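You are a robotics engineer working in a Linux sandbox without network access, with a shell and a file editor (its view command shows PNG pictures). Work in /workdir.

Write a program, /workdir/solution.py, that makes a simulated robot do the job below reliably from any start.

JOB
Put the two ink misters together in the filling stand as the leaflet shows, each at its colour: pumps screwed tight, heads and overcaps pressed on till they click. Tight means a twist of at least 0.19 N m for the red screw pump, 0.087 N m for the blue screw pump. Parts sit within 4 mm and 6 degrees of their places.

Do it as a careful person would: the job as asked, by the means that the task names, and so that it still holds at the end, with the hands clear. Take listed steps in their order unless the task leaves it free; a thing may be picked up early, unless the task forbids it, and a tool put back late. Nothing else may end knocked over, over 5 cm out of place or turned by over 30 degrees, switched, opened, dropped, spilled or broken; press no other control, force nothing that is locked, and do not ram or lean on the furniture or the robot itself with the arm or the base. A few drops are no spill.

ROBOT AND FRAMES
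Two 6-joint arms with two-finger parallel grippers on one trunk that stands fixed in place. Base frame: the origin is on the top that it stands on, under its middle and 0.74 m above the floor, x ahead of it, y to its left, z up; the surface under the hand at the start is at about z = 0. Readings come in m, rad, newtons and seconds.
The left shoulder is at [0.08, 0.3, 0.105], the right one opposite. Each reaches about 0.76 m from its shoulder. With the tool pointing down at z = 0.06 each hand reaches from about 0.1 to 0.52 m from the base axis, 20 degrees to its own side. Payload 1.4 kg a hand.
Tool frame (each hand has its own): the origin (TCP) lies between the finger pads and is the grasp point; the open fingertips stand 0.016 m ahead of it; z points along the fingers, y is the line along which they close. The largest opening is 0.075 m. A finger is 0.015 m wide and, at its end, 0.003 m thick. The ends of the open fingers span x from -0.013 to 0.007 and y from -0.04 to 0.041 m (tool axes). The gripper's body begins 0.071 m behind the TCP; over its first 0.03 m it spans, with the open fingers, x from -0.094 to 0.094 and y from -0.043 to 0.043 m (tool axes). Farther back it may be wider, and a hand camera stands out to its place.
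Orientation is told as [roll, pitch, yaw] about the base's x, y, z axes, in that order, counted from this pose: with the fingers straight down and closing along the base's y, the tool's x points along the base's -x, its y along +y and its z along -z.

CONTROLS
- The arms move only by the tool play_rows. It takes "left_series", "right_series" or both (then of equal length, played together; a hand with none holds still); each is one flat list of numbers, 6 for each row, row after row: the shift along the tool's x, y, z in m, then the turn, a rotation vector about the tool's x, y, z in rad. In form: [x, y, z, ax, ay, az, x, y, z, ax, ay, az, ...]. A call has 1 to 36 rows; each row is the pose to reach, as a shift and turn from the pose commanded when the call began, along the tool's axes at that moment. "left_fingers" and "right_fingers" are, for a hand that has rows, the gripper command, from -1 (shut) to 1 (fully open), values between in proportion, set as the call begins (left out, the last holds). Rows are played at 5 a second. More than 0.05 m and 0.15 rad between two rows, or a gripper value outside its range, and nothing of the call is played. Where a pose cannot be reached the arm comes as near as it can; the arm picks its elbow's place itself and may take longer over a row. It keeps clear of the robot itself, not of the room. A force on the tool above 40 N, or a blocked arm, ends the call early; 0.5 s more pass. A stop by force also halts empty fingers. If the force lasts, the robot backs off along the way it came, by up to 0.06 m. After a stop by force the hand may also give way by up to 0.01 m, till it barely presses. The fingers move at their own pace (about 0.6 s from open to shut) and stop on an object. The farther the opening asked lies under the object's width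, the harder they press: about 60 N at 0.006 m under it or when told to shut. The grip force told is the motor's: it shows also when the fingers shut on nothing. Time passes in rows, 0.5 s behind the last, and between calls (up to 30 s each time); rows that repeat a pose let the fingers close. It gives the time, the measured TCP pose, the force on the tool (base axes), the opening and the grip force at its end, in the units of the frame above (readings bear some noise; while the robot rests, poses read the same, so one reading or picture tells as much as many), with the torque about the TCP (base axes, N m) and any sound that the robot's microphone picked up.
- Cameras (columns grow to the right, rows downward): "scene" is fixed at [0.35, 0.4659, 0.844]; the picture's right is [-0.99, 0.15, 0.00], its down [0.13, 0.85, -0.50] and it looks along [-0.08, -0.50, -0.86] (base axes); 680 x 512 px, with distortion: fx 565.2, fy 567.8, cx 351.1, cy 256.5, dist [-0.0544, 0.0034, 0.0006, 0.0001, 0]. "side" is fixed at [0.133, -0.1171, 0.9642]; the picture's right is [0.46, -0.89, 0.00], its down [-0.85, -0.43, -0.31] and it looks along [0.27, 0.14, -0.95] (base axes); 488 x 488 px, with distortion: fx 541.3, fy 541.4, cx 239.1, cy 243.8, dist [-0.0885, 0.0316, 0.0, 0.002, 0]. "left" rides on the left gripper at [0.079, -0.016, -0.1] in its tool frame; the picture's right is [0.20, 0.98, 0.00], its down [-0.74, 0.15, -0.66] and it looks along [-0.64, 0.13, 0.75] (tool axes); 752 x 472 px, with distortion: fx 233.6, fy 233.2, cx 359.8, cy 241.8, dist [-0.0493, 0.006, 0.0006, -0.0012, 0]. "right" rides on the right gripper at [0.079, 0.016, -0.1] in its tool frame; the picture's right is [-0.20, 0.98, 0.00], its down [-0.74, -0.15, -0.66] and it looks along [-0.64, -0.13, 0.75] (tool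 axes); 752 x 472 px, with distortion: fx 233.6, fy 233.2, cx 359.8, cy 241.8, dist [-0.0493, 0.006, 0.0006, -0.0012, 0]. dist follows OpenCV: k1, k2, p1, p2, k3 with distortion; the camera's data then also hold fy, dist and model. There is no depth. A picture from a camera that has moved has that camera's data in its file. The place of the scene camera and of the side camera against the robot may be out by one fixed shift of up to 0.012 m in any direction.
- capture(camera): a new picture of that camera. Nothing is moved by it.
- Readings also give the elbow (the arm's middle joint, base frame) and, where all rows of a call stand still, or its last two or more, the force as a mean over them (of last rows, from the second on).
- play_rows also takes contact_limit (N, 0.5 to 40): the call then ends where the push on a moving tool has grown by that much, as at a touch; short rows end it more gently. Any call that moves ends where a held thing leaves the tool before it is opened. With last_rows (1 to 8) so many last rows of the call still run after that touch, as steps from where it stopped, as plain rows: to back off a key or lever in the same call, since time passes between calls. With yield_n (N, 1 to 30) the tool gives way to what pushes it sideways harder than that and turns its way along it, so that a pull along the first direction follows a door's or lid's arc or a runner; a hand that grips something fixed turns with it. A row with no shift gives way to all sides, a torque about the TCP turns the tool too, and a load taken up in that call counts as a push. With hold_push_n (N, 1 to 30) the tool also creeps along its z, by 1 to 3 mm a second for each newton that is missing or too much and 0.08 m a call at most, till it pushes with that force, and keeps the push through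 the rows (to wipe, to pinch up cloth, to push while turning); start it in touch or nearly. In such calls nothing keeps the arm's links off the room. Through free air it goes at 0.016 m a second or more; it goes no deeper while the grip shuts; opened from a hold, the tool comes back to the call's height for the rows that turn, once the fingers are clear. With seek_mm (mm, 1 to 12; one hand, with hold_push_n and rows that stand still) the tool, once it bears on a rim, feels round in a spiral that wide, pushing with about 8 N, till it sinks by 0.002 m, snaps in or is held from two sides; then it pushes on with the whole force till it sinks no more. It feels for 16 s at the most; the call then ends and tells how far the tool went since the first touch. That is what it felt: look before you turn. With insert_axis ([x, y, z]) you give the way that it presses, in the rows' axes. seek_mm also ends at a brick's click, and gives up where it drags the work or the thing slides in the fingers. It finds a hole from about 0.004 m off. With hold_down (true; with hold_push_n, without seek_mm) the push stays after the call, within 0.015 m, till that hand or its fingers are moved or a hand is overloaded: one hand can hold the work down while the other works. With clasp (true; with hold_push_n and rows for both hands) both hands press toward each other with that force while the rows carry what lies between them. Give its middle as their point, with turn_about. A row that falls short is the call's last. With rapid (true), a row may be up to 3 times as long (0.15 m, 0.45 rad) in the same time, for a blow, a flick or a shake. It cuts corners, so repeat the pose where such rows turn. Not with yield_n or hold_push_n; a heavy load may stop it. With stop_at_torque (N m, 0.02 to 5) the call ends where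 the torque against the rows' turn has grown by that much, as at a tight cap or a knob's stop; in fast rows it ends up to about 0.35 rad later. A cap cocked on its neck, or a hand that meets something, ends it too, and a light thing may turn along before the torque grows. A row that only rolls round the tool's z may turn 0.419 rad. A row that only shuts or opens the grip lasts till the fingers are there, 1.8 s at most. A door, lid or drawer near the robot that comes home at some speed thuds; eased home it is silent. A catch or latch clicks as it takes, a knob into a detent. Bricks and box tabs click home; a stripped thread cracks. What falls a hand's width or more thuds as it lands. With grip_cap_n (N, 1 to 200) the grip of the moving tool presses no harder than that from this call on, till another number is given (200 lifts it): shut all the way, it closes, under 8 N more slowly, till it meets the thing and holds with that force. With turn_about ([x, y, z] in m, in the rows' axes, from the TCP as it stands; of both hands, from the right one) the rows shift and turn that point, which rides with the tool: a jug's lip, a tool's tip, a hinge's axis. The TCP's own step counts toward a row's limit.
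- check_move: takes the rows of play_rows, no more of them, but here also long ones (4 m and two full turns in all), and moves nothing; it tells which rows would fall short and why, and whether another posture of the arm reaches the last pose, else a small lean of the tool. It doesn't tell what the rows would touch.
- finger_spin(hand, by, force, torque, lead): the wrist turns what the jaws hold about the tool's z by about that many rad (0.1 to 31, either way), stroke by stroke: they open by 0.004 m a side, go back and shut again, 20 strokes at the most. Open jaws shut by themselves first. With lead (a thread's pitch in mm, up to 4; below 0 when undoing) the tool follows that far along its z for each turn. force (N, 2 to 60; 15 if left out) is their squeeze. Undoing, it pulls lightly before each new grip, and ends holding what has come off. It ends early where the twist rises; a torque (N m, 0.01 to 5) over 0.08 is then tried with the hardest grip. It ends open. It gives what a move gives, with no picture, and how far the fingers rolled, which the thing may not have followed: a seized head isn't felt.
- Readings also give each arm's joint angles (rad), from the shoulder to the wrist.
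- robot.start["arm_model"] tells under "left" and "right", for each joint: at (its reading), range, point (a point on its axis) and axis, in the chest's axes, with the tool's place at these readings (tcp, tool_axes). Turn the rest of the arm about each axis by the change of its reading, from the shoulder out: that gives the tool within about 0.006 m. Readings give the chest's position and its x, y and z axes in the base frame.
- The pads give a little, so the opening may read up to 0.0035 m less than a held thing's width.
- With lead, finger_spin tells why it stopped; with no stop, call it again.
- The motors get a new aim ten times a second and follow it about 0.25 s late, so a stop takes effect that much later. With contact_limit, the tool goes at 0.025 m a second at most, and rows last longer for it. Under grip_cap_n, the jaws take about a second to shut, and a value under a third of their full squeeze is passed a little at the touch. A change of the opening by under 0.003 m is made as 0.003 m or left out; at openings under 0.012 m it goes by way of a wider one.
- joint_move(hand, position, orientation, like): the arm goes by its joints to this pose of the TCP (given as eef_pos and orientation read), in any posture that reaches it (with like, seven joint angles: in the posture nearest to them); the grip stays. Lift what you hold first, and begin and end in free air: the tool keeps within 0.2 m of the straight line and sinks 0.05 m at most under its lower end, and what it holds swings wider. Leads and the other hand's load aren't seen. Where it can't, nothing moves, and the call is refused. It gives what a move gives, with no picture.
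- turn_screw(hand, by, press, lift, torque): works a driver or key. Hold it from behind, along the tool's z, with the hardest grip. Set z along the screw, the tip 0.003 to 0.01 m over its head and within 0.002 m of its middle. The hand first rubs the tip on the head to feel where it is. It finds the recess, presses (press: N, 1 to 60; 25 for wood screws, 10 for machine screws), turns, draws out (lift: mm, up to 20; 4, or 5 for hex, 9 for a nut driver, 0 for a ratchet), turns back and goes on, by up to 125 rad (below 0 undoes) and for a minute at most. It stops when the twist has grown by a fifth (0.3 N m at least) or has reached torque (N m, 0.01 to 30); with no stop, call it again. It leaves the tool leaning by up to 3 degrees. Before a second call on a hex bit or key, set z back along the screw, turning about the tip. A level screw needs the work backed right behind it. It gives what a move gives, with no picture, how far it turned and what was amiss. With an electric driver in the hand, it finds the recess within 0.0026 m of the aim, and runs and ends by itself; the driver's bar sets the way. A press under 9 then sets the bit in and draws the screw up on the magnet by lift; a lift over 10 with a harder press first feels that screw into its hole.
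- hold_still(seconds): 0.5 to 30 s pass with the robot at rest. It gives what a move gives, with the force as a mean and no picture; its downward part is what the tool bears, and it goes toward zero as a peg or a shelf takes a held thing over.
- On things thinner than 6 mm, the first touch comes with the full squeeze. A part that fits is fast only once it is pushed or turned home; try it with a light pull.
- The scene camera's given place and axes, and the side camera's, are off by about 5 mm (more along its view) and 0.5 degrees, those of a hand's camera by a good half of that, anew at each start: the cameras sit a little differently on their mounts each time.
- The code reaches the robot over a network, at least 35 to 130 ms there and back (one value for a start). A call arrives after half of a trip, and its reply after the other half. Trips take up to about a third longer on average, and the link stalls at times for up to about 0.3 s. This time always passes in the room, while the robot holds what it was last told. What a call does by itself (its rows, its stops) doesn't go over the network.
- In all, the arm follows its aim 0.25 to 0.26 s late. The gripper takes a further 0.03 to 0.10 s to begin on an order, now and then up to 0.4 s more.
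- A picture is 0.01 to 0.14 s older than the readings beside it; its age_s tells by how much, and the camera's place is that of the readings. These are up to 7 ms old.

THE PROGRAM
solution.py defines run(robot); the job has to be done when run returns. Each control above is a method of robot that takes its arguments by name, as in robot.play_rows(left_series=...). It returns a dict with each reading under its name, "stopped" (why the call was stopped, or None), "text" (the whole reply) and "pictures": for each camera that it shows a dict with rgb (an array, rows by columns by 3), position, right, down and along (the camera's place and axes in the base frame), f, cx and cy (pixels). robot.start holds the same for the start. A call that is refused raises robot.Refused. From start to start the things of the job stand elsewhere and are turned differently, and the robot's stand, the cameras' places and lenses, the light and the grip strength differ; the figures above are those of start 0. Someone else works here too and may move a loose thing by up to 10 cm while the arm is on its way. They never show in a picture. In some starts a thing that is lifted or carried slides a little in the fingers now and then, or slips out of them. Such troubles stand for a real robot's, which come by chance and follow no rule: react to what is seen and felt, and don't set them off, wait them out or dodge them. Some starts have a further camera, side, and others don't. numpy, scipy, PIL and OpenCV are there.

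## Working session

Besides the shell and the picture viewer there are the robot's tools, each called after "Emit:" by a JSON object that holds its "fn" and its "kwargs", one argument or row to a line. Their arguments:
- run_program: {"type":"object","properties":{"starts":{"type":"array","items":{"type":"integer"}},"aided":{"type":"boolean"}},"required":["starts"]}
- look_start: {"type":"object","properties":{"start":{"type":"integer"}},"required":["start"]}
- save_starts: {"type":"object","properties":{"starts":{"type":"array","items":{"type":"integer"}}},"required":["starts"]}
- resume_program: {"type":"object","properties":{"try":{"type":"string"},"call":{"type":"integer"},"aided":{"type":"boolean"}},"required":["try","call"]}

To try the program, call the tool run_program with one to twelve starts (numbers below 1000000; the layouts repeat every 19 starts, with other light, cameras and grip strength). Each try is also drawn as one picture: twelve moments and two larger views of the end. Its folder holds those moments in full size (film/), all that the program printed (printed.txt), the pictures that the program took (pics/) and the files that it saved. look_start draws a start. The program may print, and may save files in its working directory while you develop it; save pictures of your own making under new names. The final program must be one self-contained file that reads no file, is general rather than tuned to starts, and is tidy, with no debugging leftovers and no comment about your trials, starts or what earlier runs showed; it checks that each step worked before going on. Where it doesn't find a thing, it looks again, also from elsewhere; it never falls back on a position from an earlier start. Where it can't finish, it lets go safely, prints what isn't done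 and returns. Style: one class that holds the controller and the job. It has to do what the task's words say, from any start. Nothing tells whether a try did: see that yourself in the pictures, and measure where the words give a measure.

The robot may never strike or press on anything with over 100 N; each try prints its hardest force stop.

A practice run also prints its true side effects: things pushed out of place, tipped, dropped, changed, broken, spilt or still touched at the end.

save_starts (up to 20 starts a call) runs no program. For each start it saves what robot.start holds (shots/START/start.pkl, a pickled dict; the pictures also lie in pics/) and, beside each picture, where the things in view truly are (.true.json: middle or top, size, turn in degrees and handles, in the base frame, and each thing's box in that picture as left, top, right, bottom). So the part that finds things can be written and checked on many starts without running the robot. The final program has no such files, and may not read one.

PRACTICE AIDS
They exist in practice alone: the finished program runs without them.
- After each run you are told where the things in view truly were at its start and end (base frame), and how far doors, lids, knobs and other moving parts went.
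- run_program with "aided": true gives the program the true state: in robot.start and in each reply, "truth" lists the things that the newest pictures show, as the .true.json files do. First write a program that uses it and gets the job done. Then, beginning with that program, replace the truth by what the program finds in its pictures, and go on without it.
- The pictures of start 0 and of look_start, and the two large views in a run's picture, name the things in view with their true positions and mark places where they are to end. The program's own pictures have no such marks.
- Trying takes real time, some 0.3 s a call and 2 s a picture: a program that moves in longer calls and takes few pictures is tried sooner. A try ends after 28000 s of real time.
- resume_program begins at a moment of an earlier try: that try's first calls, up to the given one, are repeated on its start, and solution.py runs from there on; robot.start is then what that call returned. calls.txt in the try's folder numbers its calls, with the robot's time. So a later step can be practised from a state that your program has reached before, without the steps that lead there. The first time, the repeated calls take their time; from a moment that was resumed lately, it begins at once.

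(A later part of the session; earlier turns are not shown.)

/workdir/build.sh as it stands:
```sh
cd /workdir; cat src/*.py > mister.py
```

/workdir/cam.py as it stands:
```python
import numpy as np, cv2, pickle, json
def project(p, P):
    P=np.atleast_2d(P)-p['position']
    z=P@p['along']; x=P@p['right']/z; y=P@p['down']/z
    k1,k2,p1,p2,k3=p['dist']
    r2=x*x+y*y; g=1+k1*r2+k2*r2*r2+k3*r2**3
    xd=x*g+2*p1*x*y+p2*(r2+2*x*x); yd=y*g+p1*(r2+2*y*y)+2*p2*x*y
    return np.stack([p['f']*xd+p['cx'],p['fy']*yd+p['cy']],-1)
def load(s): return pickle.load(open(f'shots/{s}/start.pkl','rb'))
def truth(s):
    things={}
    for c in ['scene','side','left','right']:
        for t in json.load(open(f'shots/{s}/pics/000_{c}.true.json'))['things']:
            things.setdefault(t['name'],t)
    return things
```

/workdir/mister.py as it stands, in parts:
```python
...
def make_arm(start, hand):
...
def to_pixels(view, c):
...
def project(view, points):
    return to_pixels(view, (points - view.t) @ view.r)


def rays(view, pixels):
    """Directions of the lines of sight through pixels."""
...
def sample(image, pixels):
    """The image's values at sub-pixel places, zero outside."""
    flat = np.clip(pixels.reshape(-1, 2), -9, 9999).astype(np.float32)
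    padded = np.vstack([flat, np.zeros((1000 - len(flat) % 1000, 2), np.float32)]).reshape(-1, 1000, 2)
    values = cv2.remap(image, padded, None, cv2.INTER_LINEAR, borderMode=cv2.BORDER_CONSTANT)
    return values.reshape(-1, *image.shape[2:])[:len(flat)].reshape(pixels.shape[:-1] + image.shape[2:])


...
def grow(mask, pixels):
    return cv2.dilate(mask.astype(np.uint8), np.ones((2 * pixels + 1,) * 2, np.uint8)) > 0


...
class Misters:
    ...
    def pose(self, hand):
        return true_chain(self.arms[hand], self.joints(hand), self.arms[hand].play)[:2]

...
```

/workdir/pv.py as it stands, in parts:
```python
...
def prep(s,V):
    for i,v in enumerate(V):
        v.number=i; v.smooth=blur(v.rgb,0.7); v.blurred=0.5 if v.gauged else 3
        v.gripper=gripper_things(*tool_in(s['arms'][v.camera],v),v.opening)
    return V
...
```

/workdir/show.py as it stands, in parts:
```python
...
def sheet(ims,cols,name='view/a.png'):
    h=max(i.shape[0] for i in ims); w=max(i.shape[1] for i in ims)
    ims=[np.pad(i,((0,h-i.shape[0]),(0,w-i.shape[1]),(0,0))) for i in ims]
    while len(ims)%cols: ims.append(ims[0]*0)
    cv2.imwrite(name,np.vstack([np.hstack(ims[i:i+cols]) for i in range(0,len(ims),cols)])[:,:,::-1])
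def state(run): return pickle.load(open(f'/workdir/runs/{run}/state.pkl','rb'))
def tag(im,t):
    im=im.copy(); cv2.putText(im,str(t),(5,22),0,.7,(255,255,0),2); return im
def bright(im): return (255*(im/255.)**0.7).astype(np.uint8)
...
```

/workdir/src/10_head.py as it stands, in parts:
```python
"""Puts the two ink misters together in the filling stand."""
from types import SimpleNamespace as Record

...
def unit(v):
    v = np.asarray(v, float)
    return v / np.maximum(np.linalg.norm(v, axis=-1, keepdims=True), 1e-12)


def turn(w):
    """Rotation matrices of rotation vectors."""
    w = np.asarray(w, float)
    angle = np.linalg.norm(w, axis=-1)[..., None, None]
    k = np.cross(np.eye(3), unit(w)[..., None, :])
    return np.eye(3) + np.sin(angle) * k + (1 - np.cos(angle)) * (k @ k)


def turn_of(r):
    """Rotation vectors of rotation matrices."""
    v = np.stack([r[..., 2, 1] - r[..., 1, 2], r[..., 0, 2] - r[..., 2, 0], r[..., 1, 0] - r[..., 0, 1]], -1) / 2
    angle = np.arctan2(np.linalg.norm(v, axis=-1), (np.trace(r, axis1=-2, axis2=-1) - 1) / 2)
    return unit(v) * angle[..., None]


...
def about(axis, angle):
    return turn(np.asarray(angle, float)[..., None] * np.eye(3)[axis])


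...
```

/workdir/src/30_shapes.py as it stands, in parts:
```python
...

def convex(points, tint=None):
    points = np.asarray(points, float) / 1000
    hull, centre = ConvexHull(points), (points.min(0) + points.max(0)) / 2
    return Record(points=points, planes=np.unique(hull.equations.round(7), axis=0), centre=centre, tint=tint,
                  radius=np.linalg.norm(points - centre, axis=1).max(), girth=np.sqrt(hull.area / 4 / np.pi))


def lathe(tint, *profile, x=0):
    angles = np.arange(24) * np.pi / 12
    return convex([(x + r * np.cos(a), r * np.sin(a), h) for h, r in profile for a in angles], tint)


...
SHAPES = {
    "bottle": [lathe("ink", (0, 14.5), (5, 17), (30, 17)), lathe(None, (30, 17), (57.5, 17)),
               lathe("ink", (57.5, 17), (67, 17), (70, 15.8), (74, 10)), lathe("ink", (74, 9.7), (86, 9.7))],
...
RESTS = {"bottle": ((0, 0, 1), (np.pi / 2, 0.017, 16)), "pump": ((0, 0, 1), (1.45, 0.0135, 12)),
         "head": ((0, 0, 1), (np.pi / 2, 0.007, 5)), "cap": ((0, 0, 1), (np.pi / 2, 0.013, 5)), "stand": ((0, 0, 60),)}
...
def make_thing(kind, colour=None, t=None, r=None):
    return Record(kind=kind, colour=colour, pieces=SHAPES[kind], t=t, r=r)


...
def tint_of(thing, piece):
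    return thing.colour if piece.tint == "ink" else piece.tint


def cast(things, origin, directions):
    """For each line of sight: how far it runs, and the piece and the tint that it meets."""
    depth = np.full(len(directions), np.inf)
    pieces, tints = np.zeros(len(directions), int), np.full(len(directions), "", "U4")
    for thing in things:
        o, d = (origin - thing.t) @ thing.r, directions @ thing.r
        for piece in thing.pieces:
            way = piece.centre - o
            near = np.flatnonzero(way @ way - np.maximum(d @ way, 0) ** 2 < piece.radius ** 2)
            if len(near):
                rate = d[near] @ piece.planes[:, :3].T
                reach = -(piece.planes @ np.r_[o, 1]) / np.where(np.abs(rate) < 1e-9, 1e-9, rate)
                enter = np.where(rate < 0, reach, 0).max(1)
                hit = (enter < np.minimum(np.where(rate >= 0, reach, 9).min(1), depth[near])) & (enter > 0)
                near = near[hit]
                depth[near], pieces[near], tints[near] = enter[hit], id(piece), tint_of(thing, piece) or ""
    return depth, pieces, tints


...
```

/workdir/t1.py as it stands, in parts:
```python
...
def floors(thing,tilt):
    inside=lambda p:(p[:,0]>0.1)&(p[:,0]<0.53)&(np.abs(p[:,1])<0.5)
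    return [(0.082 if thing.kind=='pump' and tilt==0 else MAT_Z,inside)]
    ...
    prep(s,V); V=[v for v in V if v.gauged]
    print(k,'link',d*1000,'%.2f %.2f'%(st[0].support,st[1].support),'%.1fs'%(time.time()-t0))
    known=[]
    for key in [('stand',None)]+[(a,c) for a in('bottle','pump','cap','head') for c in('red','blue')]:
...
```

View /workdir/view/a.png

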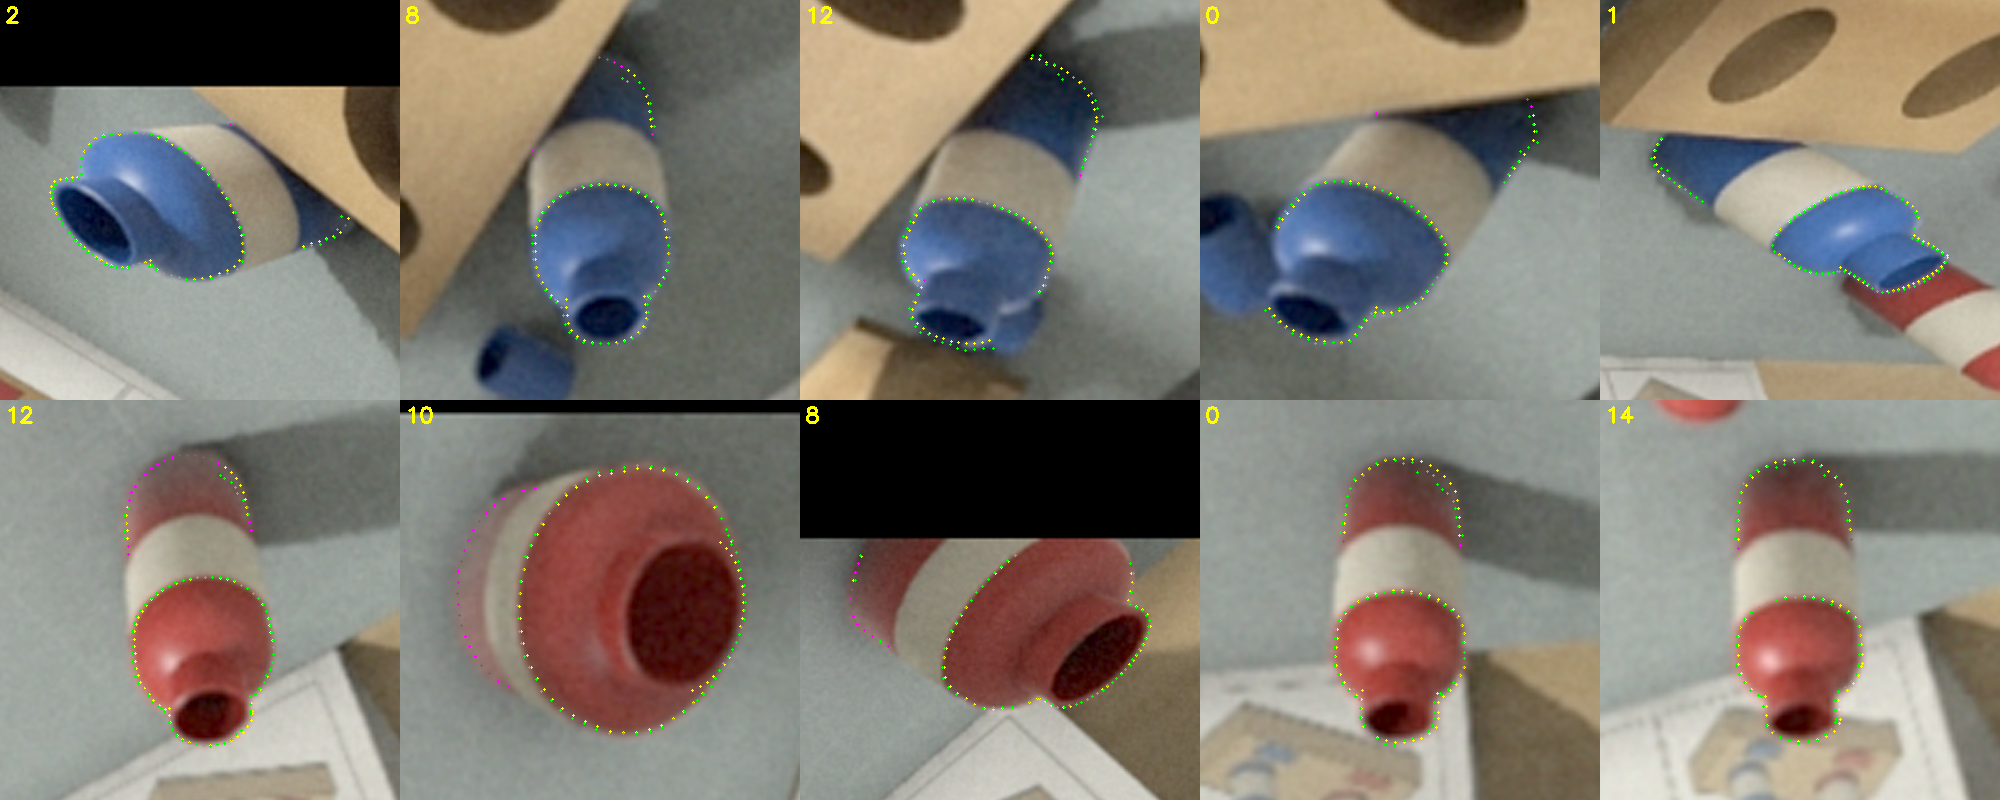

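```bash
cd /workdir && cat > src/40_seeing.py <<'EOF'
# ---------------------------------------------------------------- finding things by their outlines

TINTS = {"red": np.float32([0.55, -1, 0.45]), "blue": np.float32([0, -1, 1]), "wood": np.float32([0.35, 0.3, -0.65])}
EDGE_BIAS = 0.3


def tinge(rgb, tint):
    """How strongly colours show a tint; above 0.2 they are of it."""
    return rgb @ TINTS[tint] / (rgb.mean(-1) + 12)


def outline(view, thing, others):
    """Points on the thing's visible colour edges (in its own frame), with their tints and outward normals."""
    eye, found = (view.t - thing.t) @ thing.r, []
    for piece in thing.pieces:
        c = (piece.points - eye) @ thing.r.T @ view.r
        if not piece.edged or c[:, 2].min() < 0.015:
            continue
        flat = c[:, :2] / c[:, 2:] * view.lens[0, 0]
        ring = cv2.convexHull(flat.astype(np.float32), returnPoints=False)[:, 0]
        ring = np.r_[ring, ring[0]]
        sides = np.diff(flat[ring], axis=0)
        marks = np.r_[0, np.cumsum(np.linalg.norm(sides, axis=1))]
        wanted = np.arange(0.5, marks[-1], max(2.0, marks[-1] / 60))
        points = np.stack([np.interp(wanted, marks, piece.points[ring, i]) for i in range(3)], 1)
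        outward = unit(sides[np.searchsorted(marks, wanted) - 1])[:, ::-1] * [1, -1]
        found.append((points, outward, np.full(len(points), id(piece))))
    if not found:
        return None
    points, outward, pieces = map(np.concatenate, zip(*found))
    c = (points - eye) @ thing.r.T @ view.r
    pixels, pixel = to_pixels(view, c), np.c_[outward, 0 * c[:, 0]] * c[:, 2:] / view.lens[0, 0]
    good = ((pixels > 6) & (pixels < np.array(view.rgb.shape[1::-1]) - 7)).all(1) & (np.abs(c[:, 0]) < 2 * c[:, 2])
    if good.sum() < 6:
        return None
    inner, outer = (cast([thing] + others + view.gripper, view.t, unit(c + k * pixel) @ view.r.T) for k in (-1, 3))
    white = inner.tints == ""
    good &= (inner.pieces == pieces) & (outer.depths > np.linalg.norm(c, axis=1) - 0.012)
    good &= np.where(white, outer.tints == thing.colour, outer.tints != inner.tints)
    normals = unit(to_pixels(view, c + pixel[:, [1, 0, 2]] * [1, -1, 0]) - pixels)[:, ::-1] * [-1, 1]
    normals[white] *= -1
    tints = np.where(white, outer.tints, inner.tints)
    return Record(view=view, points=points[good], normals=normals[good], tints=tints[good]) if good.sum() >= 6 else None


def find_edges(edge, pixels, reach):
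    """How far along each normal (pixels) the tint ends; NaN where it doesn't."""
    offsets = np.arange(-reach - 2.5, reach + 2.6, 0.5)
    rgb = sample(edge.view.smooth, pixels[:, None] + edge.normals[:, None] * offsets[:, None]).astype(np.float32)
    signal = np.einsum("nkc,nc->nk", rgb, np.array([TINTS[tint] for tint in edge.tints]))
    share = signal / (rgb.mean(-1) + 12)
    drop = signal[:, 3:-7] + signal[:, 4:-6] - signal[:, 6:-4] - signal[:, 7:-3]
    crossing = (share[:, 1:-9] > 0.2) & (share[:, 9:-1] < 0.55 * share[:, 1:-9])
    k = (drop * crossing / (1 + (offsets[5:-5] / reach) ** 2)).argmax(1)
    near = np.clip(k[:, None] + np.arange(-3, 4), 0, drop.shape[1] - 1)
    weights = np.take_along_axis(drop, near, 1)
    weights = np.maximum(weights - 0.5 * weights.max(1, keepdims=True), 1e-9)
    return np.where(crossing.any(1), (offsets[5:-5][near] * weights).sum(1) / weights.sum(1) + EDGE_BIAS, np.nan)


def fit_thing(thing, views, others, doubt, reaches=(5, 3, 2)):
    """A copy of the thing with its outline drawn onto the edges in the views. doubt is the covariance of its pose;
    the copy's support is the share of the expected edges that were found."""
    fit, stiffness, misses = Record(**vars(thing)), np.linalg.inv(doubt), []
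    for k, reach in enumerate(reaches):
        if k % 2 == 0:
            edges = [edge for edge in (outline(view, fit, others) for view in views) if edge]
        for edge in edges:
            pixels = project(edge.view, edge.points @ fit.r.T + fit.t)
            edge.target = (pixels * edge.normals).sum(1) + find_edges(edge, pixels, reach)
        for _ in range(2):
            information, pull = stiffness.copy(), -stiffness @ np.r_[fit.t - thing.t, turn_of(fit.r @ thing.r.T)]
            misses = []
            for edge in edges:
                view, lever = edge.view, edge.points @ fit.r.T
                along = (project(view, lever + fit.t + 1e-5 * np.eye(4, 3)[:, None]) * edge.normals).sum(-1)
                slope, miss = (along[:3] - along[3]).T / 1e-5, np.nan_to_num(edge.target - along[3], nan=99)
                j = np.c_[slope, np.cross(lever, slope), edge.normals, np.ones(len(miss))]
                weights = (1 + (1.5 * miss / reach) ** 2) ** -2
                h, g = j.T @ (j * weights[:, None]), j.T @ (weights * miss)
                own = np.linalg.inv(h[6:, 6:] + np.diag([view.slack ** -2] * 2 + [10.0]))
                information += h[:6, :6] - h[:6, 6:] @ own @ h[6:, :6]
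                pull += g[:6] - h[:6, 6:] @ own @ g[6:]
                misses += list(miss - j[:, 6:] @ own @ g[6:] / 2)
            step = np.linalg.solve(information, pull)
            fit.t, fit.r = fit.t + step[:3], turn(step[3:]) @ fit.r
    fit.expected, fit.doubt = len(misses), np.linalg.inv(information)
    fit.support = np.exp(-np.square(misses) / 2).sum() / (len(misses) + 4)
    return fit


def resting_doubt(thing, shift=0.006):
    """The covariance of a resting thing's pose."""
    sink, tilt = (0.0005, 0.03) if thing.kind == "pump" else (0.00005, 0.0005)
    upright = abs(thing.r[2, 2]) > 0.7 and thing.kind != "stand"
    return np.diag([shift, shift, sink, tilt, tilt, 0.01 if upright else 40 * shift]) ** 2


def blobs(views, tint, known):
    """The patches of a tint that the known things don't explain, as (eye, directions, angular radii) of each view."""
    found = []
    for view in views:
        mask = tinge(view.smooth.astype(np.float32), tint) > 0.2
        explained = np.zeros_like(mask)
        explained[mask] = cast(known, view.t, rays(view, np.argwhere(mask)[:, ::-1])).tints == tint
        _, _, stats, centres = cv2.connectedComponentsWithStats((mask & ~grow(explained, 2)).astype(np.uint8))
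        big = np.flatnonzero(stats[1:, 4] >= 12) + 1
        directions = rays(view, centres[big])
        sizes = np.sqrt(stats[big, 4] / np.pi * (directions @ view.r[:, 2]) ** 3) / view.lens[0, 0]
        found += [(view.t, directions, sizes)] * bool(len(big))
    return found


def guesses(thing, views, known, floors):
    """Resting poses of the thing that most views agree on. floors(thing, tilt) lists heights with where they exist."""
    pieces = [piece for piece in thing.pieces if piece.tint in ("ink", "red", "blue")]
    seen = {tint: blobs(views, tint, known) for tint in {tint_of(thing, piece) for piece in pieces}}
    for tilt, height, turns in RESTS[thing.kind]:
        ts, rs = [np.zeros((0, 3))], []
        for r in about(2, np.arange(turns) * 2 * np.pi / turns) @ about(1, tilt):
            for piece, (z, exists) in product(pieces[:2], floors(thing, tilt)):
                for eye, directions, _ in seen[tint_of(thing, piece)]:
                    rise = z + height + r[2] @ piece.centre - eye[2]
                    centres = eye + directions * rise / np.minimum(directions[:, 2:], -1e-3)
                    ts.append(centres[exists(centres)] - r @ piece.centre)
                    rs += [r] * len(ts[-1])
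        ts, rs = np.concatenate(ts), np.reshape(rs, (-1, 3, 3))
        votes = np.zeros(len(ts))
        for piece in pieces:
            for eye, directions, sizes in seen[tint_of(thing, piece)]:
                ways = ts + rs @ piece.centre - eye
                far = np.linalg.norm(ways, axis=1, keepdims=True)
                aside = (far ** 2 - (ways @ directions.T) ** 2) / (0.002 + 0.4 * piece.girth) ** 2
                votes += np.exp(-aside - (np.log(sizes * far / piece.girth + 0.1) / 0.45) ** 2).max(1)
        for _ in range(5 if turns == 1 else 12):
            if not len(votes) or votes.max() < 0.02:
                break
            k = votes.argmax()
            votes[(np.linalg.norm(ts - ts[k], axis=1) < 0.008) & (np.abs(rs - rs[k]).max((1, 2)) < 0.2)] = 0
            yield make_thing(thing.kind, thing.colour, ts[k], rs[k])


def best_views(thing, views, others, count):
    edges = [edge for edge in (outline(view, thing, others) for view in views) if edge]
    edges.sort(key=lambda edge: -len(edge.points) / np.linalg.norm(edge.view.t - thing.t) / edge.view.slack)
    return [edge.view for edge in edges[:count]]


def search(thing, views, known, floors):
    """The thing at the resting pose whose outline the views show best, or None."""
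    fits = []
    for guess in guesses(thing, views, known, floors):
        fit = fit_thing(guess, best_views(guess, views, known, 5), known, resting_doubt(guess), (8, 6, 4, 3))
        if fit.support > 0.35:
            fits.append(fit_thing(fit, best_views(fit, views, known, 8), known, resting_doubt(fit)))
    search.fits = fits
    return max(fits, key=lambda fit: fit.support, default=None)


EOF
python3 - <<'EOF'
s=open('src/30_shapes.py').read()
s=s.replace("def convex(points, tint=None):","def convex(points, tint=None, edged=None):").replace("girth=np.sqrt(hull.area / 4 / np.pi))","girth=np.sqrt(hull.area / 4 / np.pi),\n                  edged=bool(tint) if edged is None else edged)")
s=s.replace("def lathe(tint, *profile, x=0):","def lathe(tint, *profile, x=0, edged=None):").replace("for a in angles], tint)","for a in angles], tint, edged)")
s=s.replace('''[lathe("ink", (0, 14.5), (5, 17), (30, 17)), lathe(None, (30, 17), (57.5, 17)),''','''[lathe("ink", (0, 17), (30, 17), edged=False), lathe(None, (30, 17.1), (57.5, 17.1), edged=True),''')
s=s.replace("    return depth, pieces, tints","    return Record(depths=depth, pieces=pieces, tints=tints)")
open('src/30_shapes.py','w').write(s)
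s=open('src/10_head.py').read()
s=s.replace("from types","from itertools import product\nfrom types")
open('src/10_head.py','w').write(s)
s=open('pv.py').read().replace("v.blurred","v.slack"); open('pv.py','w').write(s)
s=open('t1.py').read().replace("'%.1fs'%(time.time()-t0))\n        known","'%.1fs'%(time.time()-t0),'alt %.2f'%max([0]+[g.support for g in search.fits if np.linalg.norm(g.t+g.r@mid-f.t-f.r@mid)>0.01]),'att %.2f'%max([0]+[g.support for g in search.fits if abs(g.r[:,2]@f.r[:,2])<.9]))\n        known"); open('t1.py','w').write(s)
EOF
sh build.sh; (python3 t1.py 0 1 2 3 4 5 > /tmp/a.txt & python3 t1.py 6 7 8 11 12 > /tmp/b.txt; wait); cat /tmp/a.txt /tmp/b.txt | sed "s/[(',)]//g; s/  */ /g"
```

```text
0 link [-0.28 0.3 0.01] 0.88 0.90 2.0s
 stand None 0.90 953 [ 0. 0. -0.01] tilt 0 ax 0 1.4s alt 0.00 att 0.00
 bottle red 0.80 603 [ 0.08 0.52 -0.02] tilt 0 ax 0 1.3s alt 0.00 att 0.00
 bottle blue 0.81 514 [ 0.1 0.12 -0.01] tilt 0 ax 0 1.4s alt 0.00 att 0.00
 pump red 0.90 338 [ 0.1 0.33 -0.18] tilt 1 ax 1 1.6s alt 0.60 att 0.60
 pump blue 0.85 267 [-0.38 0.38 -0.24] tilt 0 ax 0 1.5s alt 0.47 att 0.47
 cap red 0.95 378 [-0.2 0.33 0. ] tilt 90 ax 179 1.2s alt 0.00 att 0.00
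 cap blue 0.93 198 [ 0.18 -0.13 0.01] tilt 90 ax 179 1.6s alt 0.00 att 0.44
 head red 0.89 115 [ 0.02 -0.1 -0.5 ] tilt 0 ax 0 1.1s alt 0.00 att 0.80
 head blue 0.93 244 [-0.04 0.01 -0.49] tilt 0 ax 0 1.2s alt 0.00 att 0.77
1 link [-0.17 -0.04 0. ] 0.91 0.87 1.7s
 stand None 0.90 861 [0. 0. 0.01] tilt 0 ax 0 1.3s alt 0.00 att 0.00
 bottle red 0.68 325 [-0.13 -0.5 0. ] tilt 0 ax 0 1.2s alt 0.40 att 0.40
 bottle blue 0.79 351 [ 0.21 -0.37 -0. ] tilt 0 ax 0 1.6s alt 0.45 att 0.45
 pump red 0.88 357 [-0.22 -0.18 -0.15] tilt 1 ax 1 1.5s alt 0.61 att 0.61
 pump blue 0.85 312 [-0.3 -0.31 -0.26] tilt 1 ax 1 1.8s alt 0.58 att 0.58
 cap red 0.97 419 [-0.11 0.14 0. ] tilt 90 ax 1 1.3s alt 0.00 att 0.42
 cap blue 0.90 245 [-0.44 0.01 0. ] tilt 90 ax 1 1.5s alt 0.00 att 0.48
 head red 0.93 225 [-0.05 0.05 -0.5 ] tilt 0 ax 0 0.7s alt 0.00 att 0.80
 head blue 0.94 192 [-0.07 -0.35 -0.5 ] tilt 0 ax 0 0.7s alt 0.00 att 0.85
2 link [-0.3 0.09 0.03] 0.92 0.87 1.7s
 stand None 0.91 972 [0. 0. 0.01] tilt 0 ax 0 1.3s alt 0.00 att 0.00
 bottle red 0.82 389 [ 0.3 -0.43 -0.01] tilt 0 ax 0 1.2s alt 0.40 att 0.40
 bottle blue 0.83 527 [-0.17 -0.05 -0. ] tilt 0 ax 0 1.4s alt 0.37 att 0.37
 pump red 0.89 320 [-0.06 -0.87 -0.08] tilt 0 ax 0 1.6s alt 0.64 att 0.64
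 pump blue 0.85 247 [ 0.04 -1.37 -0.49] tilt 1 ax 1 1.3s alt 0.41 att 0.41
 cap red 0.96 319 [-0. -0.01 0. ] tilt 90 ax 179 1.1s alt 0.00 att 0.00
 cap blue 0.96 238 [ 0.12 -0.51 -0.5 ] tilt 0 ax 0 1.6s alt 0.00 att 0.54
 head red 0.94 206 [ 0.09 -0.3 -0.5 ] tilt 0 ax 0 1.1s alt 0.00 att 0.84
 head blue 0.93 221 [ 0.06 -0.57 -0.5 ] tilt 0 ax 0 1.3s alt 0.00 att 0.81
3 link [ 0.1 -0.03 -0. ] 0.85 0.92 1.7s
 stand None 0.89 856 [0. 0. 0.] tilt 0 ax 0 1.3s alt 0.00 att 0.00
 bottle red 0.80 500 [-0.02 -0.2 -0.01] tilt 0 ax 0 1.3s alt 0.34 att 0.34
 bottle blue 0.84 532 [ 0.18 -0.17 -0.01] tilt 0 ax 0 1.4s alt 0.39 att 0.39
 pump red 0.90 320 [ 0.08 0.06 -0.13] tilt 1 ax 1 1.4s alt 0.46 att 0.46
 pump blue 0.88 318 [ 0.12 0.19 -0.37] tilt 0 ax 0 1.7s alt 0.64 att 0.64
 cap red 0.95 406 [-0.02 -0.1 -0.49] tilt 0 ax 0 1.4s alt 0.00 att 0.52
 cap blue 0.95 310 [-0.21 -0.17 0. ] tilt 90 ax 1 1.1s alt 0.00 att 0.00
 head red 0.91 222 [ 0.11 0.11 -0.5 ] tilt 0 ax 0 1.2s alt 0.00 att 0.80
 head blue 0.94 201 [-0.03 -0.15 -0.5 ] tilt 0 ax 0 0.7s alt 0.00 att 0.82
4 link [-0.19 -0.03 -0.01] 0.90 0.91 1.7s
 stand None 0.91 1109 [0. 0. 0.] tilt 0 ax 0 1.4s alt 0.00 att 0.00
 bottle red 0.79 488 [0.13 0.25 0. ] tilt 0 ax 0 1.2s alt 0.42 att 0.42
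 bottle blue 0.78 553 [0.09 0.11 0.01] tilt 0 ax 0 1.3s alt 0.37 att 0.37
 pump red 0.90 326 [-0.06 -0.13 0.16] tilt 1 ax 1 1.7s alt 0.64 att 0.64
 pump blue 0.87 337 [-0.09 0.15 -0.1 ] tilt 0 ax 0 1.8s alt 0.54 att 0.54
 cap red 0.95 381 [ 0.29 -0.13 -0. ] tilt 90 ax 63 1.2s alt 0.00 att 0.48
 cap blue 0.92 251 [ 0.07 -0.07 0.02] tilt 90 ax 43 1.6s alt 0.00 att 0.65
 head red 0.95 220 [ 0.18 -0.27 -0.5 ] tilt 0 ax 0 1.3s alt 0.00 att 0.84
 head blue 0.92 234 [ 0.05 -0.29 -0.49] tilt 0 ax 0 1.4s alt 0.00 att 0.77
5 link [-20.19 20.19 0.01] 0.92 0.87 1.7s
 stand None 0.91 881 [ 0. 0. -0.02] tilt 0 ax 1 1.3s alt 0.00 att 0.00
 bottle red 0.75 616 [-0.25 0.02 -0.01] tilt 0 ax 0 1.4s alt 0.39 att 0.39
 bottle blue 0.81 501 [-0.12 -0.21 -0.01] tilt 0 ax 0 1.6s alt 0.47 att 0.47
 pump red 0.89 353 [ 0.42 0.56 -0.14] tilt 1 ax 1 1.8s alt 0.67 att 0.67
 pump blue 0.89 314 [-0.01 0.17 -0.47] tilt 1 ax 1 1.7s alt 0.66 att 0.66
 cap red 0.95 345 [-0.51 0.02 0. ] tilt 90 ax 179 1.5s alt 0.00 att 0.56
 cap blue 0.95 326 [ 0.15 0.58 -0. ] tilt 90 ax 0 1.6s alt 0.00 att 0.00
 head red 0.90 195 [-0.21 -0.12 -0.5 ] tilt 0 ax 0 1.2s alt 0.00 att 0.82
 head blue 0.94 227 [-0.15 -0.28 -0.5 ] tilt 0 ax 0 1.4s alt 0.00 att 0.78
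6 link [-20.39 -0.15 -0.01] 0.93 0.89 1.7s
 stand None 0.91 898 [0. 0. 0.] tilt 0 ax 0 1.2s alt 0.00 att 0.00
 bottle red 0.75 293 [ 0.44 0.18 -0. ] tilt 0 ax 0 1.5s alt 0.40 att 0.40
 bottle blue 0.80 515 [ 0.02 0.14 -0.01] tilt 0 ax 0 1.5s alt 0.43 att 0.43
 pump red 0.88 229 [ 0.1 0.01 -0.21] tilt 2 ax 2 1.4s alt 0.61 att 0.61
 pump blue 0.86 304 [-0.28 -0.09 -0.32] tilt 0 ax 0 1.7s alt 0.71 att 0.71
 cap red 0.96 439 [0.08 0.17 0.01] tilt 90 ax 1 1.2s alt 0.00 att 0.48
 cap blue 0.92 229 [-0.26 0.08 0.01] tilt 90 ax 179 1.0s alt 0.00 att 0.48
 head red 0.91 202 [ 0.03 0.03 -0.5 ] tilt 0 ax 0 1.1s alt 0.00 att 0.82
 head blue 0.91 168 [-0.15 0.19 -0.5 ] tilt 0 ax 0 0.6s alt 0.00 att 0.84
7 link [ 0.03 -0.43 -0. ] 0.91 0.91 1.6s
 stand None 0.91 911 [0. 0. 0.] tilt 0 ax 0 1.2s alt 0.00 att 0.00
 bottle red 0.79 375 [ 0.07 -0.3 0.01] tilt 0 ax 0 1.4s alt 0.00 att 0.00
 bottle blue 0.81 402 [ 0.03 -0.26 0. ] tilt 0 ax 0 1.7s alt 0.46 att 0.46
 pump red 0.91 345 [-0.11 -0.29 0.01] tilt 1 ax 1 1.5s alt 0.54 att 0.54
 pump blue 0.88 322 [-0.11 -0.24 -0.29] tilt 1 ax 1 1.9s alt 0.68 att 0.68
 cap red 0.96 450 [-0.01 -0.06 0. ] tilt 90 ax 0 1.1s alt 0.00 att 0.00
 cap blue 0.95 247 [ 0.11 -0.28 0. ] tilt 90 ax 1 1.2s alt 0.00 att 0.49
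 head red 0.94 209 [ 0. -0.17 -0.5 ] tilt 0 ax 0 1.2s alt 0.00 att 0.82
 head blue 0.88 190 [ 0.06 -0.27 -0.5 ] tilt 0 ax 0 1.2s alt 0.00 att 0.81
8 link [-0.11 -0.02 0.01] 0.89 0.89 1.7s
 stand None 0.89 774 [ 0. 0. -0.] tilt 0 ax 0 1.2s alt 0.00 att 0.00
 bottle red 0.80 662 [ 0.77 0.08 -0. ] tilt 0 ax 0 1.2s alt 0.00 att 0.00
 bottle blue 0.82 568 [-1.14 0.02 -0. ] tilt 0 ax 0 1.4s alt 0.38 att 0.38
 pump red 0.91 305 [ 1.12 0.01 -0.01] tilt 2 ax 2 1.2s alt 0.47 att 0.47
 pump blue 0.89 352 [ 0.32 -0.05 0.04] tilt 0 ax 0 1.2s alt 0.61 att 0.61
 cap red 0.95 409 [-1.14 -0.01 -0.49] tilt 0 ax 0 1.2s alt 0.00 att 0.48
 cap blue 0.94 231 [0.05 0.44 0.01] tilt 90 ax 95 1.4s alt 0.00 att 0.55
 head red 0.93 206 [ 0.85 -0.01 -0.49] tilt 0 ax 0 1.5s alt 0.00 att 0.79
 head blue 0.94 190 [-1.13 -0.3 -0.5 ] tilt 0 ax 0 1.2s alt 0.00 att 0.84
11 link [19.96 -0.15 0.01] 0.93 0.95 1.6s
 stand None 0.94 1134 [ 0. 0. -0.] tilt 0 ax 1 1.2s alt 0.00 att 0.00
 bottle red 0.77 411 [-1.03 2.22 0. ] tilt 0 ax 0 1.6s alt 0.44 att 0.44
 bottle blue 0.80 505 [-3.06 1.98 -0.01] tilt 0 ax 0 1.6s alt 0.45 att 0.45
 pump red 0.90 365 [3.81 0.8 0.11] tilt 1 ax 1 1.4s alt 0.62 att 0.62
 pump blue 0.90 367 [ 2.71 1.02 -0.01] tilt 1 ax 1 1.9s alt 0.60 att 0.60
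 cap red 0.96 403 [-2.95 0.97 0.01] tilt 90 ax 1 1.4s alt 0.00 att 0.42
 cap blue 0.96 369 [-0.18 1.95 0.01] tilt 90 ax 179 1.1s alt 0.00 att 0.00
 head red 0.94 246 [ 2.01 0.01 -0.49] tilt 0 ax 0 0.7s alt 0.00 att 0.77
 head blue 0.80 61 [-0.94 0.43 -0.5 ] tilt 0 ax 0 1.3s alt 0.00 att 0.64
12 link [-0.03 19.58 0. ] 0.92 0.93 1.8s
 stand None 0.93 1045 [0. 0. 0.02] tilt 0 ax 0 1.4s alt 0.00 att 0.00
 bottle red 0.80 409 [ 0.14 -0.12 -0. ] tilt 0 ax 0 1.2s alt 0.00 att 0.00
 bottle blue 0.80 443 [ 0.06 -0.03 -0.01] tilt 0 ax 0 1.4s alt 0.00 att 0.00
 pump red 0.91 265 [-0.2 -0.32 0.1 ] tilt 1 ax 1 1.7s alt 0.59 att 0.59
 pump blue 0.87 243 [-0.09 -0.24 -0.1 ] tilt 1 ax 1 1.4s alt 0.50 att 0.50
 cap red 0.96 386 [-0.09 -0.29 0. ] tilt 90 ax 1 1.3s alt 0.00 att 0.00
 cap blue 0.94 199 [ 0.69 -0.35 -0. ] tilt 90 ax 180 1.7s alt 0.00 att 0.50
 head red 0.95 131 [-0.08 -0.38 -0.5 ] tilt 0 ax 0 1.2s alt 0.00 att 0.85
 head blue 0.93 193 [-0.01 -0.4 -0.5 ] tilt 0 ax 0 0.7s alt 0.00 att 0.81
```

```bash
cd /workdir && cat > t3.py <<'EOF'
from pv import *
ims=[]
for k in (0,1,2,4,5,6,7,11):
    V,K=found(k)
    for th in K:
        if th.kind!='cap': continue
        o=[x for x in K if x is not th]; row=[]
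        for h,n in ((0,-1),(0.031,1)):
            c=th.t+th.r[:,2]*h; L=[]
            for v in V:
                d=v.t-c; cos=n*unit(d)@th.r[:,2]; uv=project(v,c)
                if cos>0.15 and (uv>15).all() and uv[0]<735 and uv[1]<455 and cast(o+v.gripper,v.t,-unit(d)[None]).depths[0]>np.linalg.norm(d): L.append((cos/(d@d),cos,v))
            L.sort(key=lambda x:-x[0])
            for _,cos,v in L[:2]:
                g=np.linspace(-.017,.017,110); P=c+g[:,None,None]*th.r[:,0]+g[None,:,None]*th.r[:,1]
                row.append(tag(bright(sample(v.rgb,project(v,P))),'%d %.2f'%(k,cos)))
            row+=[np.zeros((110,110,3),np.uint8)]*(2-len(L[:2]))
        ims+=row+[np.full((110,10,3),255,np.uint8)]
sheet(ims,15)
EOF
python3 t3.py
```

```text
(no output)
```

View /workdir/view/a.png

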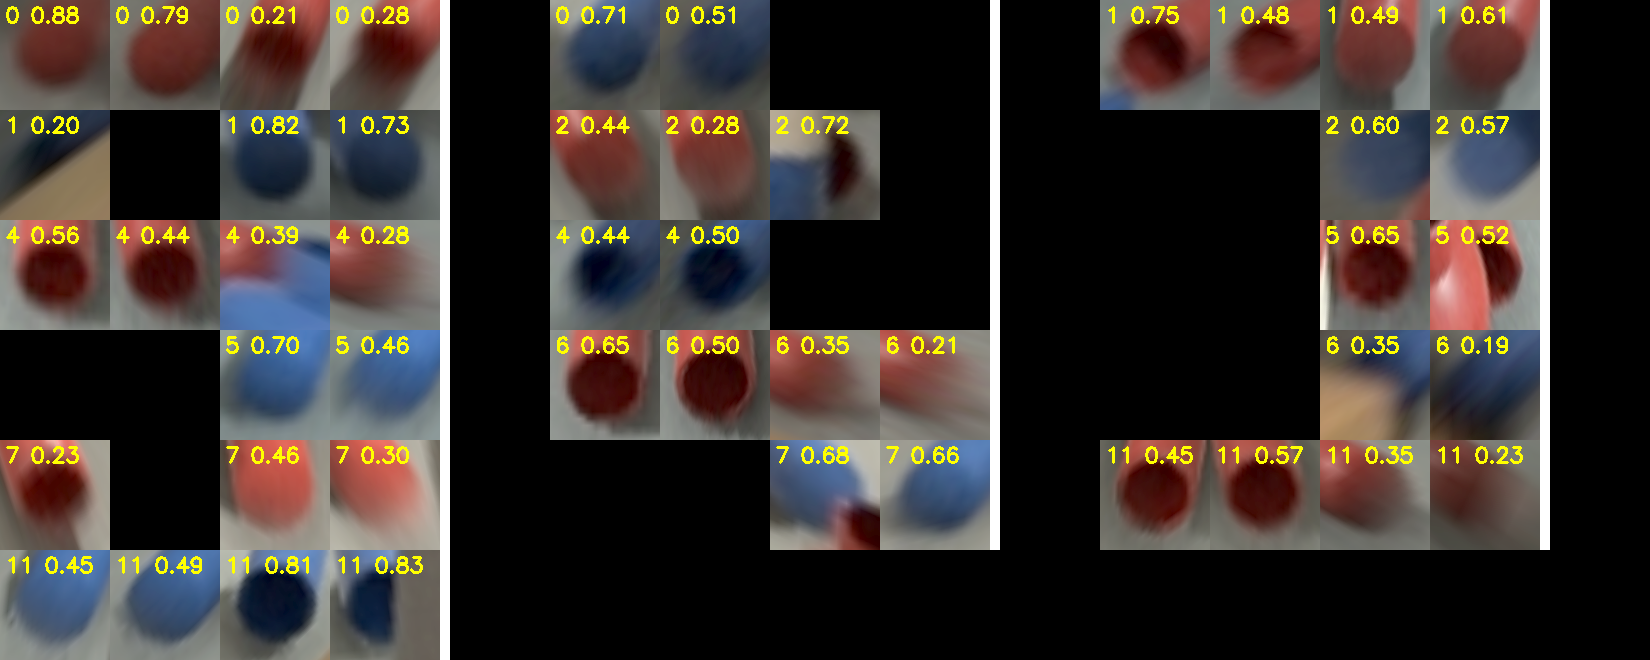

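```bash
cd /workdir && cat > t3.py <<'EOF'
from pv import *
for k in (0,1,2,3,4,5,6,7,8,11,12):
    V,K=found(k)
    for th in K:
        if th.kind!='cap': continue
        o=[x for x in K if x is not th]; out=[]
        for h,n in ((0,-1),(0.0308,1)):
            c=th.t+th.r[:,2]*h; L=[]
            a=np.arange(12)*np.pi/6; P=c+np.vstack([np.c_[np.cos(a),np.sin(a),0*a]*r for r in(.003,.007)])@th.r.T
            for v in V:
                d=v.t-c; cos=n*unit(d)@th.r[:,2]; uv=project(v,P)
                hit=cast([th]+o+v.gripper,v.t,unit(P-v.t))
                if cos>0.2 and (uv>5).all() and uv[:,0].max()<745 and uv[:,1].max()<465 and (hit.pieces==id(th.pieces[0])).all() and (hit.depths>np.linalg.norm(P-v.t,axis=1)-0.003).all():
                    rgb=sample(v.smooth,uv).astype(float); pur=(rgb.min(1)+2)/(rgb.max(1)+2)
                    side=unit(d-th.r[:,2]*(d@th.r[:,2])); Q=th.t+th.r[:,2]*np.linspace(.005,.026,6)[:,None]+0.0128*side
                    rq=sample(v.smooth,project(v,Q)).astype(float); pq=(rq.min(1)+2)/(rq.max(1)+2)
                    L.append((cos*v.lens[0,0]*.02/np.linalg.norm(d),np.percentile(pur,30),np.median(pq)))
            L.sort(reverse=True); out.append(' '.join('%.0f:%.2f/%.2f'%x for x in L[:3]))
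        print(k,th.colour[0],' || '.join(out))
EOF
python3 t3.py
```

```text
0 r 7:0.25/0.35 6:0.25/0.31 || 4:0.14/0.42 4:0.14/0.39
0 b 8:0.36/0.47 7:0.43/0.56 7:0.38/0.51 || 
1 r 5:0.13/0.31 5:0.16/0.29 5:0.14/0.30 || 9:0.34/0.40 9:0.34/0.48 7:0.36/0.59
1 b  || 9:0.32/0.37 8:0.36/0.47
2 r 7:0.27/0.43 5:0.32/0.36 4:0.32/0.52 || 
2 b  || 8:0.52/0.37 7:0.48/0.38 6:0.52/0.46
3 r  || 18:0.37/0.43 17:0.31/0.46 14:0.30/0.38
3 b 7:0.20/0.51 6:0.16/0.39 6:0.28/0.38 || 
4 r 9:0.10/0.29 8:0.08/0.33 8:0.09/0.31 || 2:0.41/0.39
4 b 6:0.20/0.42 5:0.19/0.40 3:0.46/0.39 || 
5 r  || 10:0.14/0.34 4:0.23/0.34 2:0.40/0.36
5 b  || 9:0.29/0.30 7:0.29/0.40 7:0.32/0.30
6 r 10:0.11/0.30 9:0.08/0.29 8:0.10/0.29 || 3:0.35/0.32 2:0.45/0.35 2:0.44/0.37
6 b  || 
7 r 4:0.11/0.29 || 8:0.27/0.25 5:0.27/0.26 5:0.33/0.27
7 b  || 7:0.36/0.38 6:0.39/0.47 5:0.54/0.54
8 r  || 19:0.32/0.40 18:0.27/0.45 15:0.27/0.34
8 b  || 8:0.12/0.35 8:0.21/0.51 7:0.18/0.35
11 r 9:0.10/0.28 9:0.12/0.28 8:0.09/0.29 || 3:0.37/0.35 2:0.44/0.81
11 b 7:0.37/0.35 7:0.35/0.33 4:0.41/0.38 || 9:0.17/0.42 8:0.17/0.47 8:0.17/0.50
12 r 7:0.09/0.60 5:0.11/0.43 3:0.16/0.52 || 6:0.30/0.59 5:0.27/0.30 5:0.27/0.29
12 b 6:0.41/0.51 6:0.37/0.41 5:0.38/0.45 || 
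```

```bash
cd /workdir && python3 - <<'EOF'
from pv import *
st=cam.load(0); a=make_arm(st,'left')
print(a.at,a.limits.T); print(a.points*1000); print(a.axes); print(a.tcp*1000)
s=state('022_start0')
for name,k,r in s['calls'][-3:]: print(name,{x:y for x,y in k.items() if 'series' not in x},[x for x in r])
print(r['text'][:1200])
EOF
grep -l snap runs/*/log.txt | head -3; grep -h "\[.*play_rows\]" runs/*/log.txt | cut -c1-220 | sed 's/\[[0-9]* /[/' | sort | uniq -c | sort -rn | head
```

```text
[0.01 0.44 1.33 1.38 1.56 0.01] [[-2.58 -1.54  0.03 -1.54  0.03 -2.06]
 [ 3.02  2.06  3.05  1.54  3.11  2.06]]
[[ 60.2 299.9  64.3]
 [ 80.2 299.7 105.2]
 [192.7 298.8 344.1]
 [444.7 296.7 354.4]
 [483.4 296.4 280. ]
 [443.5 296.3 245.1]]
[[ 0.    0.   -1.  ]
 [ 0.01  1.    0.  ]
 [ 0.01  1.    0.  ]
 [ 0.01  1.    0.  ]
 [ 1.   -0.01 -0.01]
 [ 0.01  0.01  1.  ]]
[398.1 294.5 114.6]
capture {'camera': 'left'} ['stopped', 'text', 'taken', 'truth']
play_rows {} ['stopped', 'text', 'time_s', 'left_eef_pos', 'left_orientation', 'left_force', 'left_moment', 'left_opening', 'left_grip_force', 'left_joint angles', 'left_elbow', 'right_eef_pos', 'right_orientation', 'right_force', 'right_moment', 'right_opening', 'right_grip_force', 'right_joint angles', 'right_elbow', "left joints allow a turn about the tool's z of", 'chest position', 'chest axes', 'truth']
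play_rows {'left_fingers': 0.06666666666666665, 'grip_cap_n': 200} ['stopped', 'text', 'time_s', 'left_eef_pos', 'left_orientation', 'left_force', 'left_mean force', 'left_moment', 'left_opening', 'left_grip_force', 'left_joint angles', 'left_elbow', 'right_eef_pos', 'right_orientation', 'right_force', 'right_mean force', 'right_moment', 'right_opening', 'right_grip_force', 'right_joint angles', 'right_elbow', "left joints allow a turn about the tool's z of", 'chest position', 'chest axes', 'truth']
time_s: 600.9
left_eef_pos: [0.2728, 0.067, 0.1217]
left_orientation: [-0.025, -0.184, -1.463]
left_force: [0.6, 0.3, 1.4]
left_mean force: [-0.28, 0.64, 0.88]
left_moment: [0.0, -0.01, 0.0]
left_opening: 0.0404
left_grip_force: 0.1
left_joint angles: [0.845, 0.176, 0.0, 1.628, 1.201, 1.445, -0.611]
left_elbow: [0.1041, 0.2499, 0.3651]
right_eef_pos: [0.2512, -0.1447, 0.1794]
right_orientation: [0.04, -0.285, 0.948]
right_force: [0.5, -0.6, 0.2]
right_mean force: [-0.18, -0.13, -0.08]
right_moment: [0.0, -0.01, 0.02]
right_opening: 0.0504
right_grip_force: 0.1
right_joint angles: [0.651, -0.155, 0.0, 1.74, 1.295, 1.45, -0.288]
right_elbow: [0.0431, -0.3131, 0.366]
left joints allow a turn about the tool's z of: [1.396, -2.793]
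chest position: [0.0002, -0.0001, 0.1052]
chest axes: [[1.0, 0.0, 0.0], [0.0, 1.0, 0.0], [0.0, 0.0, 1.0]]
runs/018_start0/log.txt
runs/020_start0/log.txt
     85   [play_rows] None ["left joints allow a turn about the tool's z of: [2.094, -2.269]"]
     42   [play_rows] None ["left joints allow a turn about the tool's z of: [1.92, -2.269]"]
      8   [play_rows] None ["right joints allow a turn about the tool's z of: [3.142, -1.047]"]
      6   [play_rows] None ["right joints allow a turn about the tool's z of: [2.094, -2.094]"]
      6   [play_rows] None ["right joints allow a turn about the tool's z of: [1.396, -2.793]"]
      6   [play_rows] None ["left joints allow a turn about the tool's z of: [1.047, -3.142]"]
      5   [play_rows] None ["right joints allow a turn about the tool's z of: [1.92, -2.443]"]
      5   [play_rows] None ["right joints allow a turn about the tool's z of: [1.745, -2.443]"]
      4   [play_rows] None ["right joints allow a turn about the tool's z of: [3.316, -0.873]"]
      4   [play_rows] None ["left joints allow a turn about the tool's z of: [3.316, -0.873]"]
```

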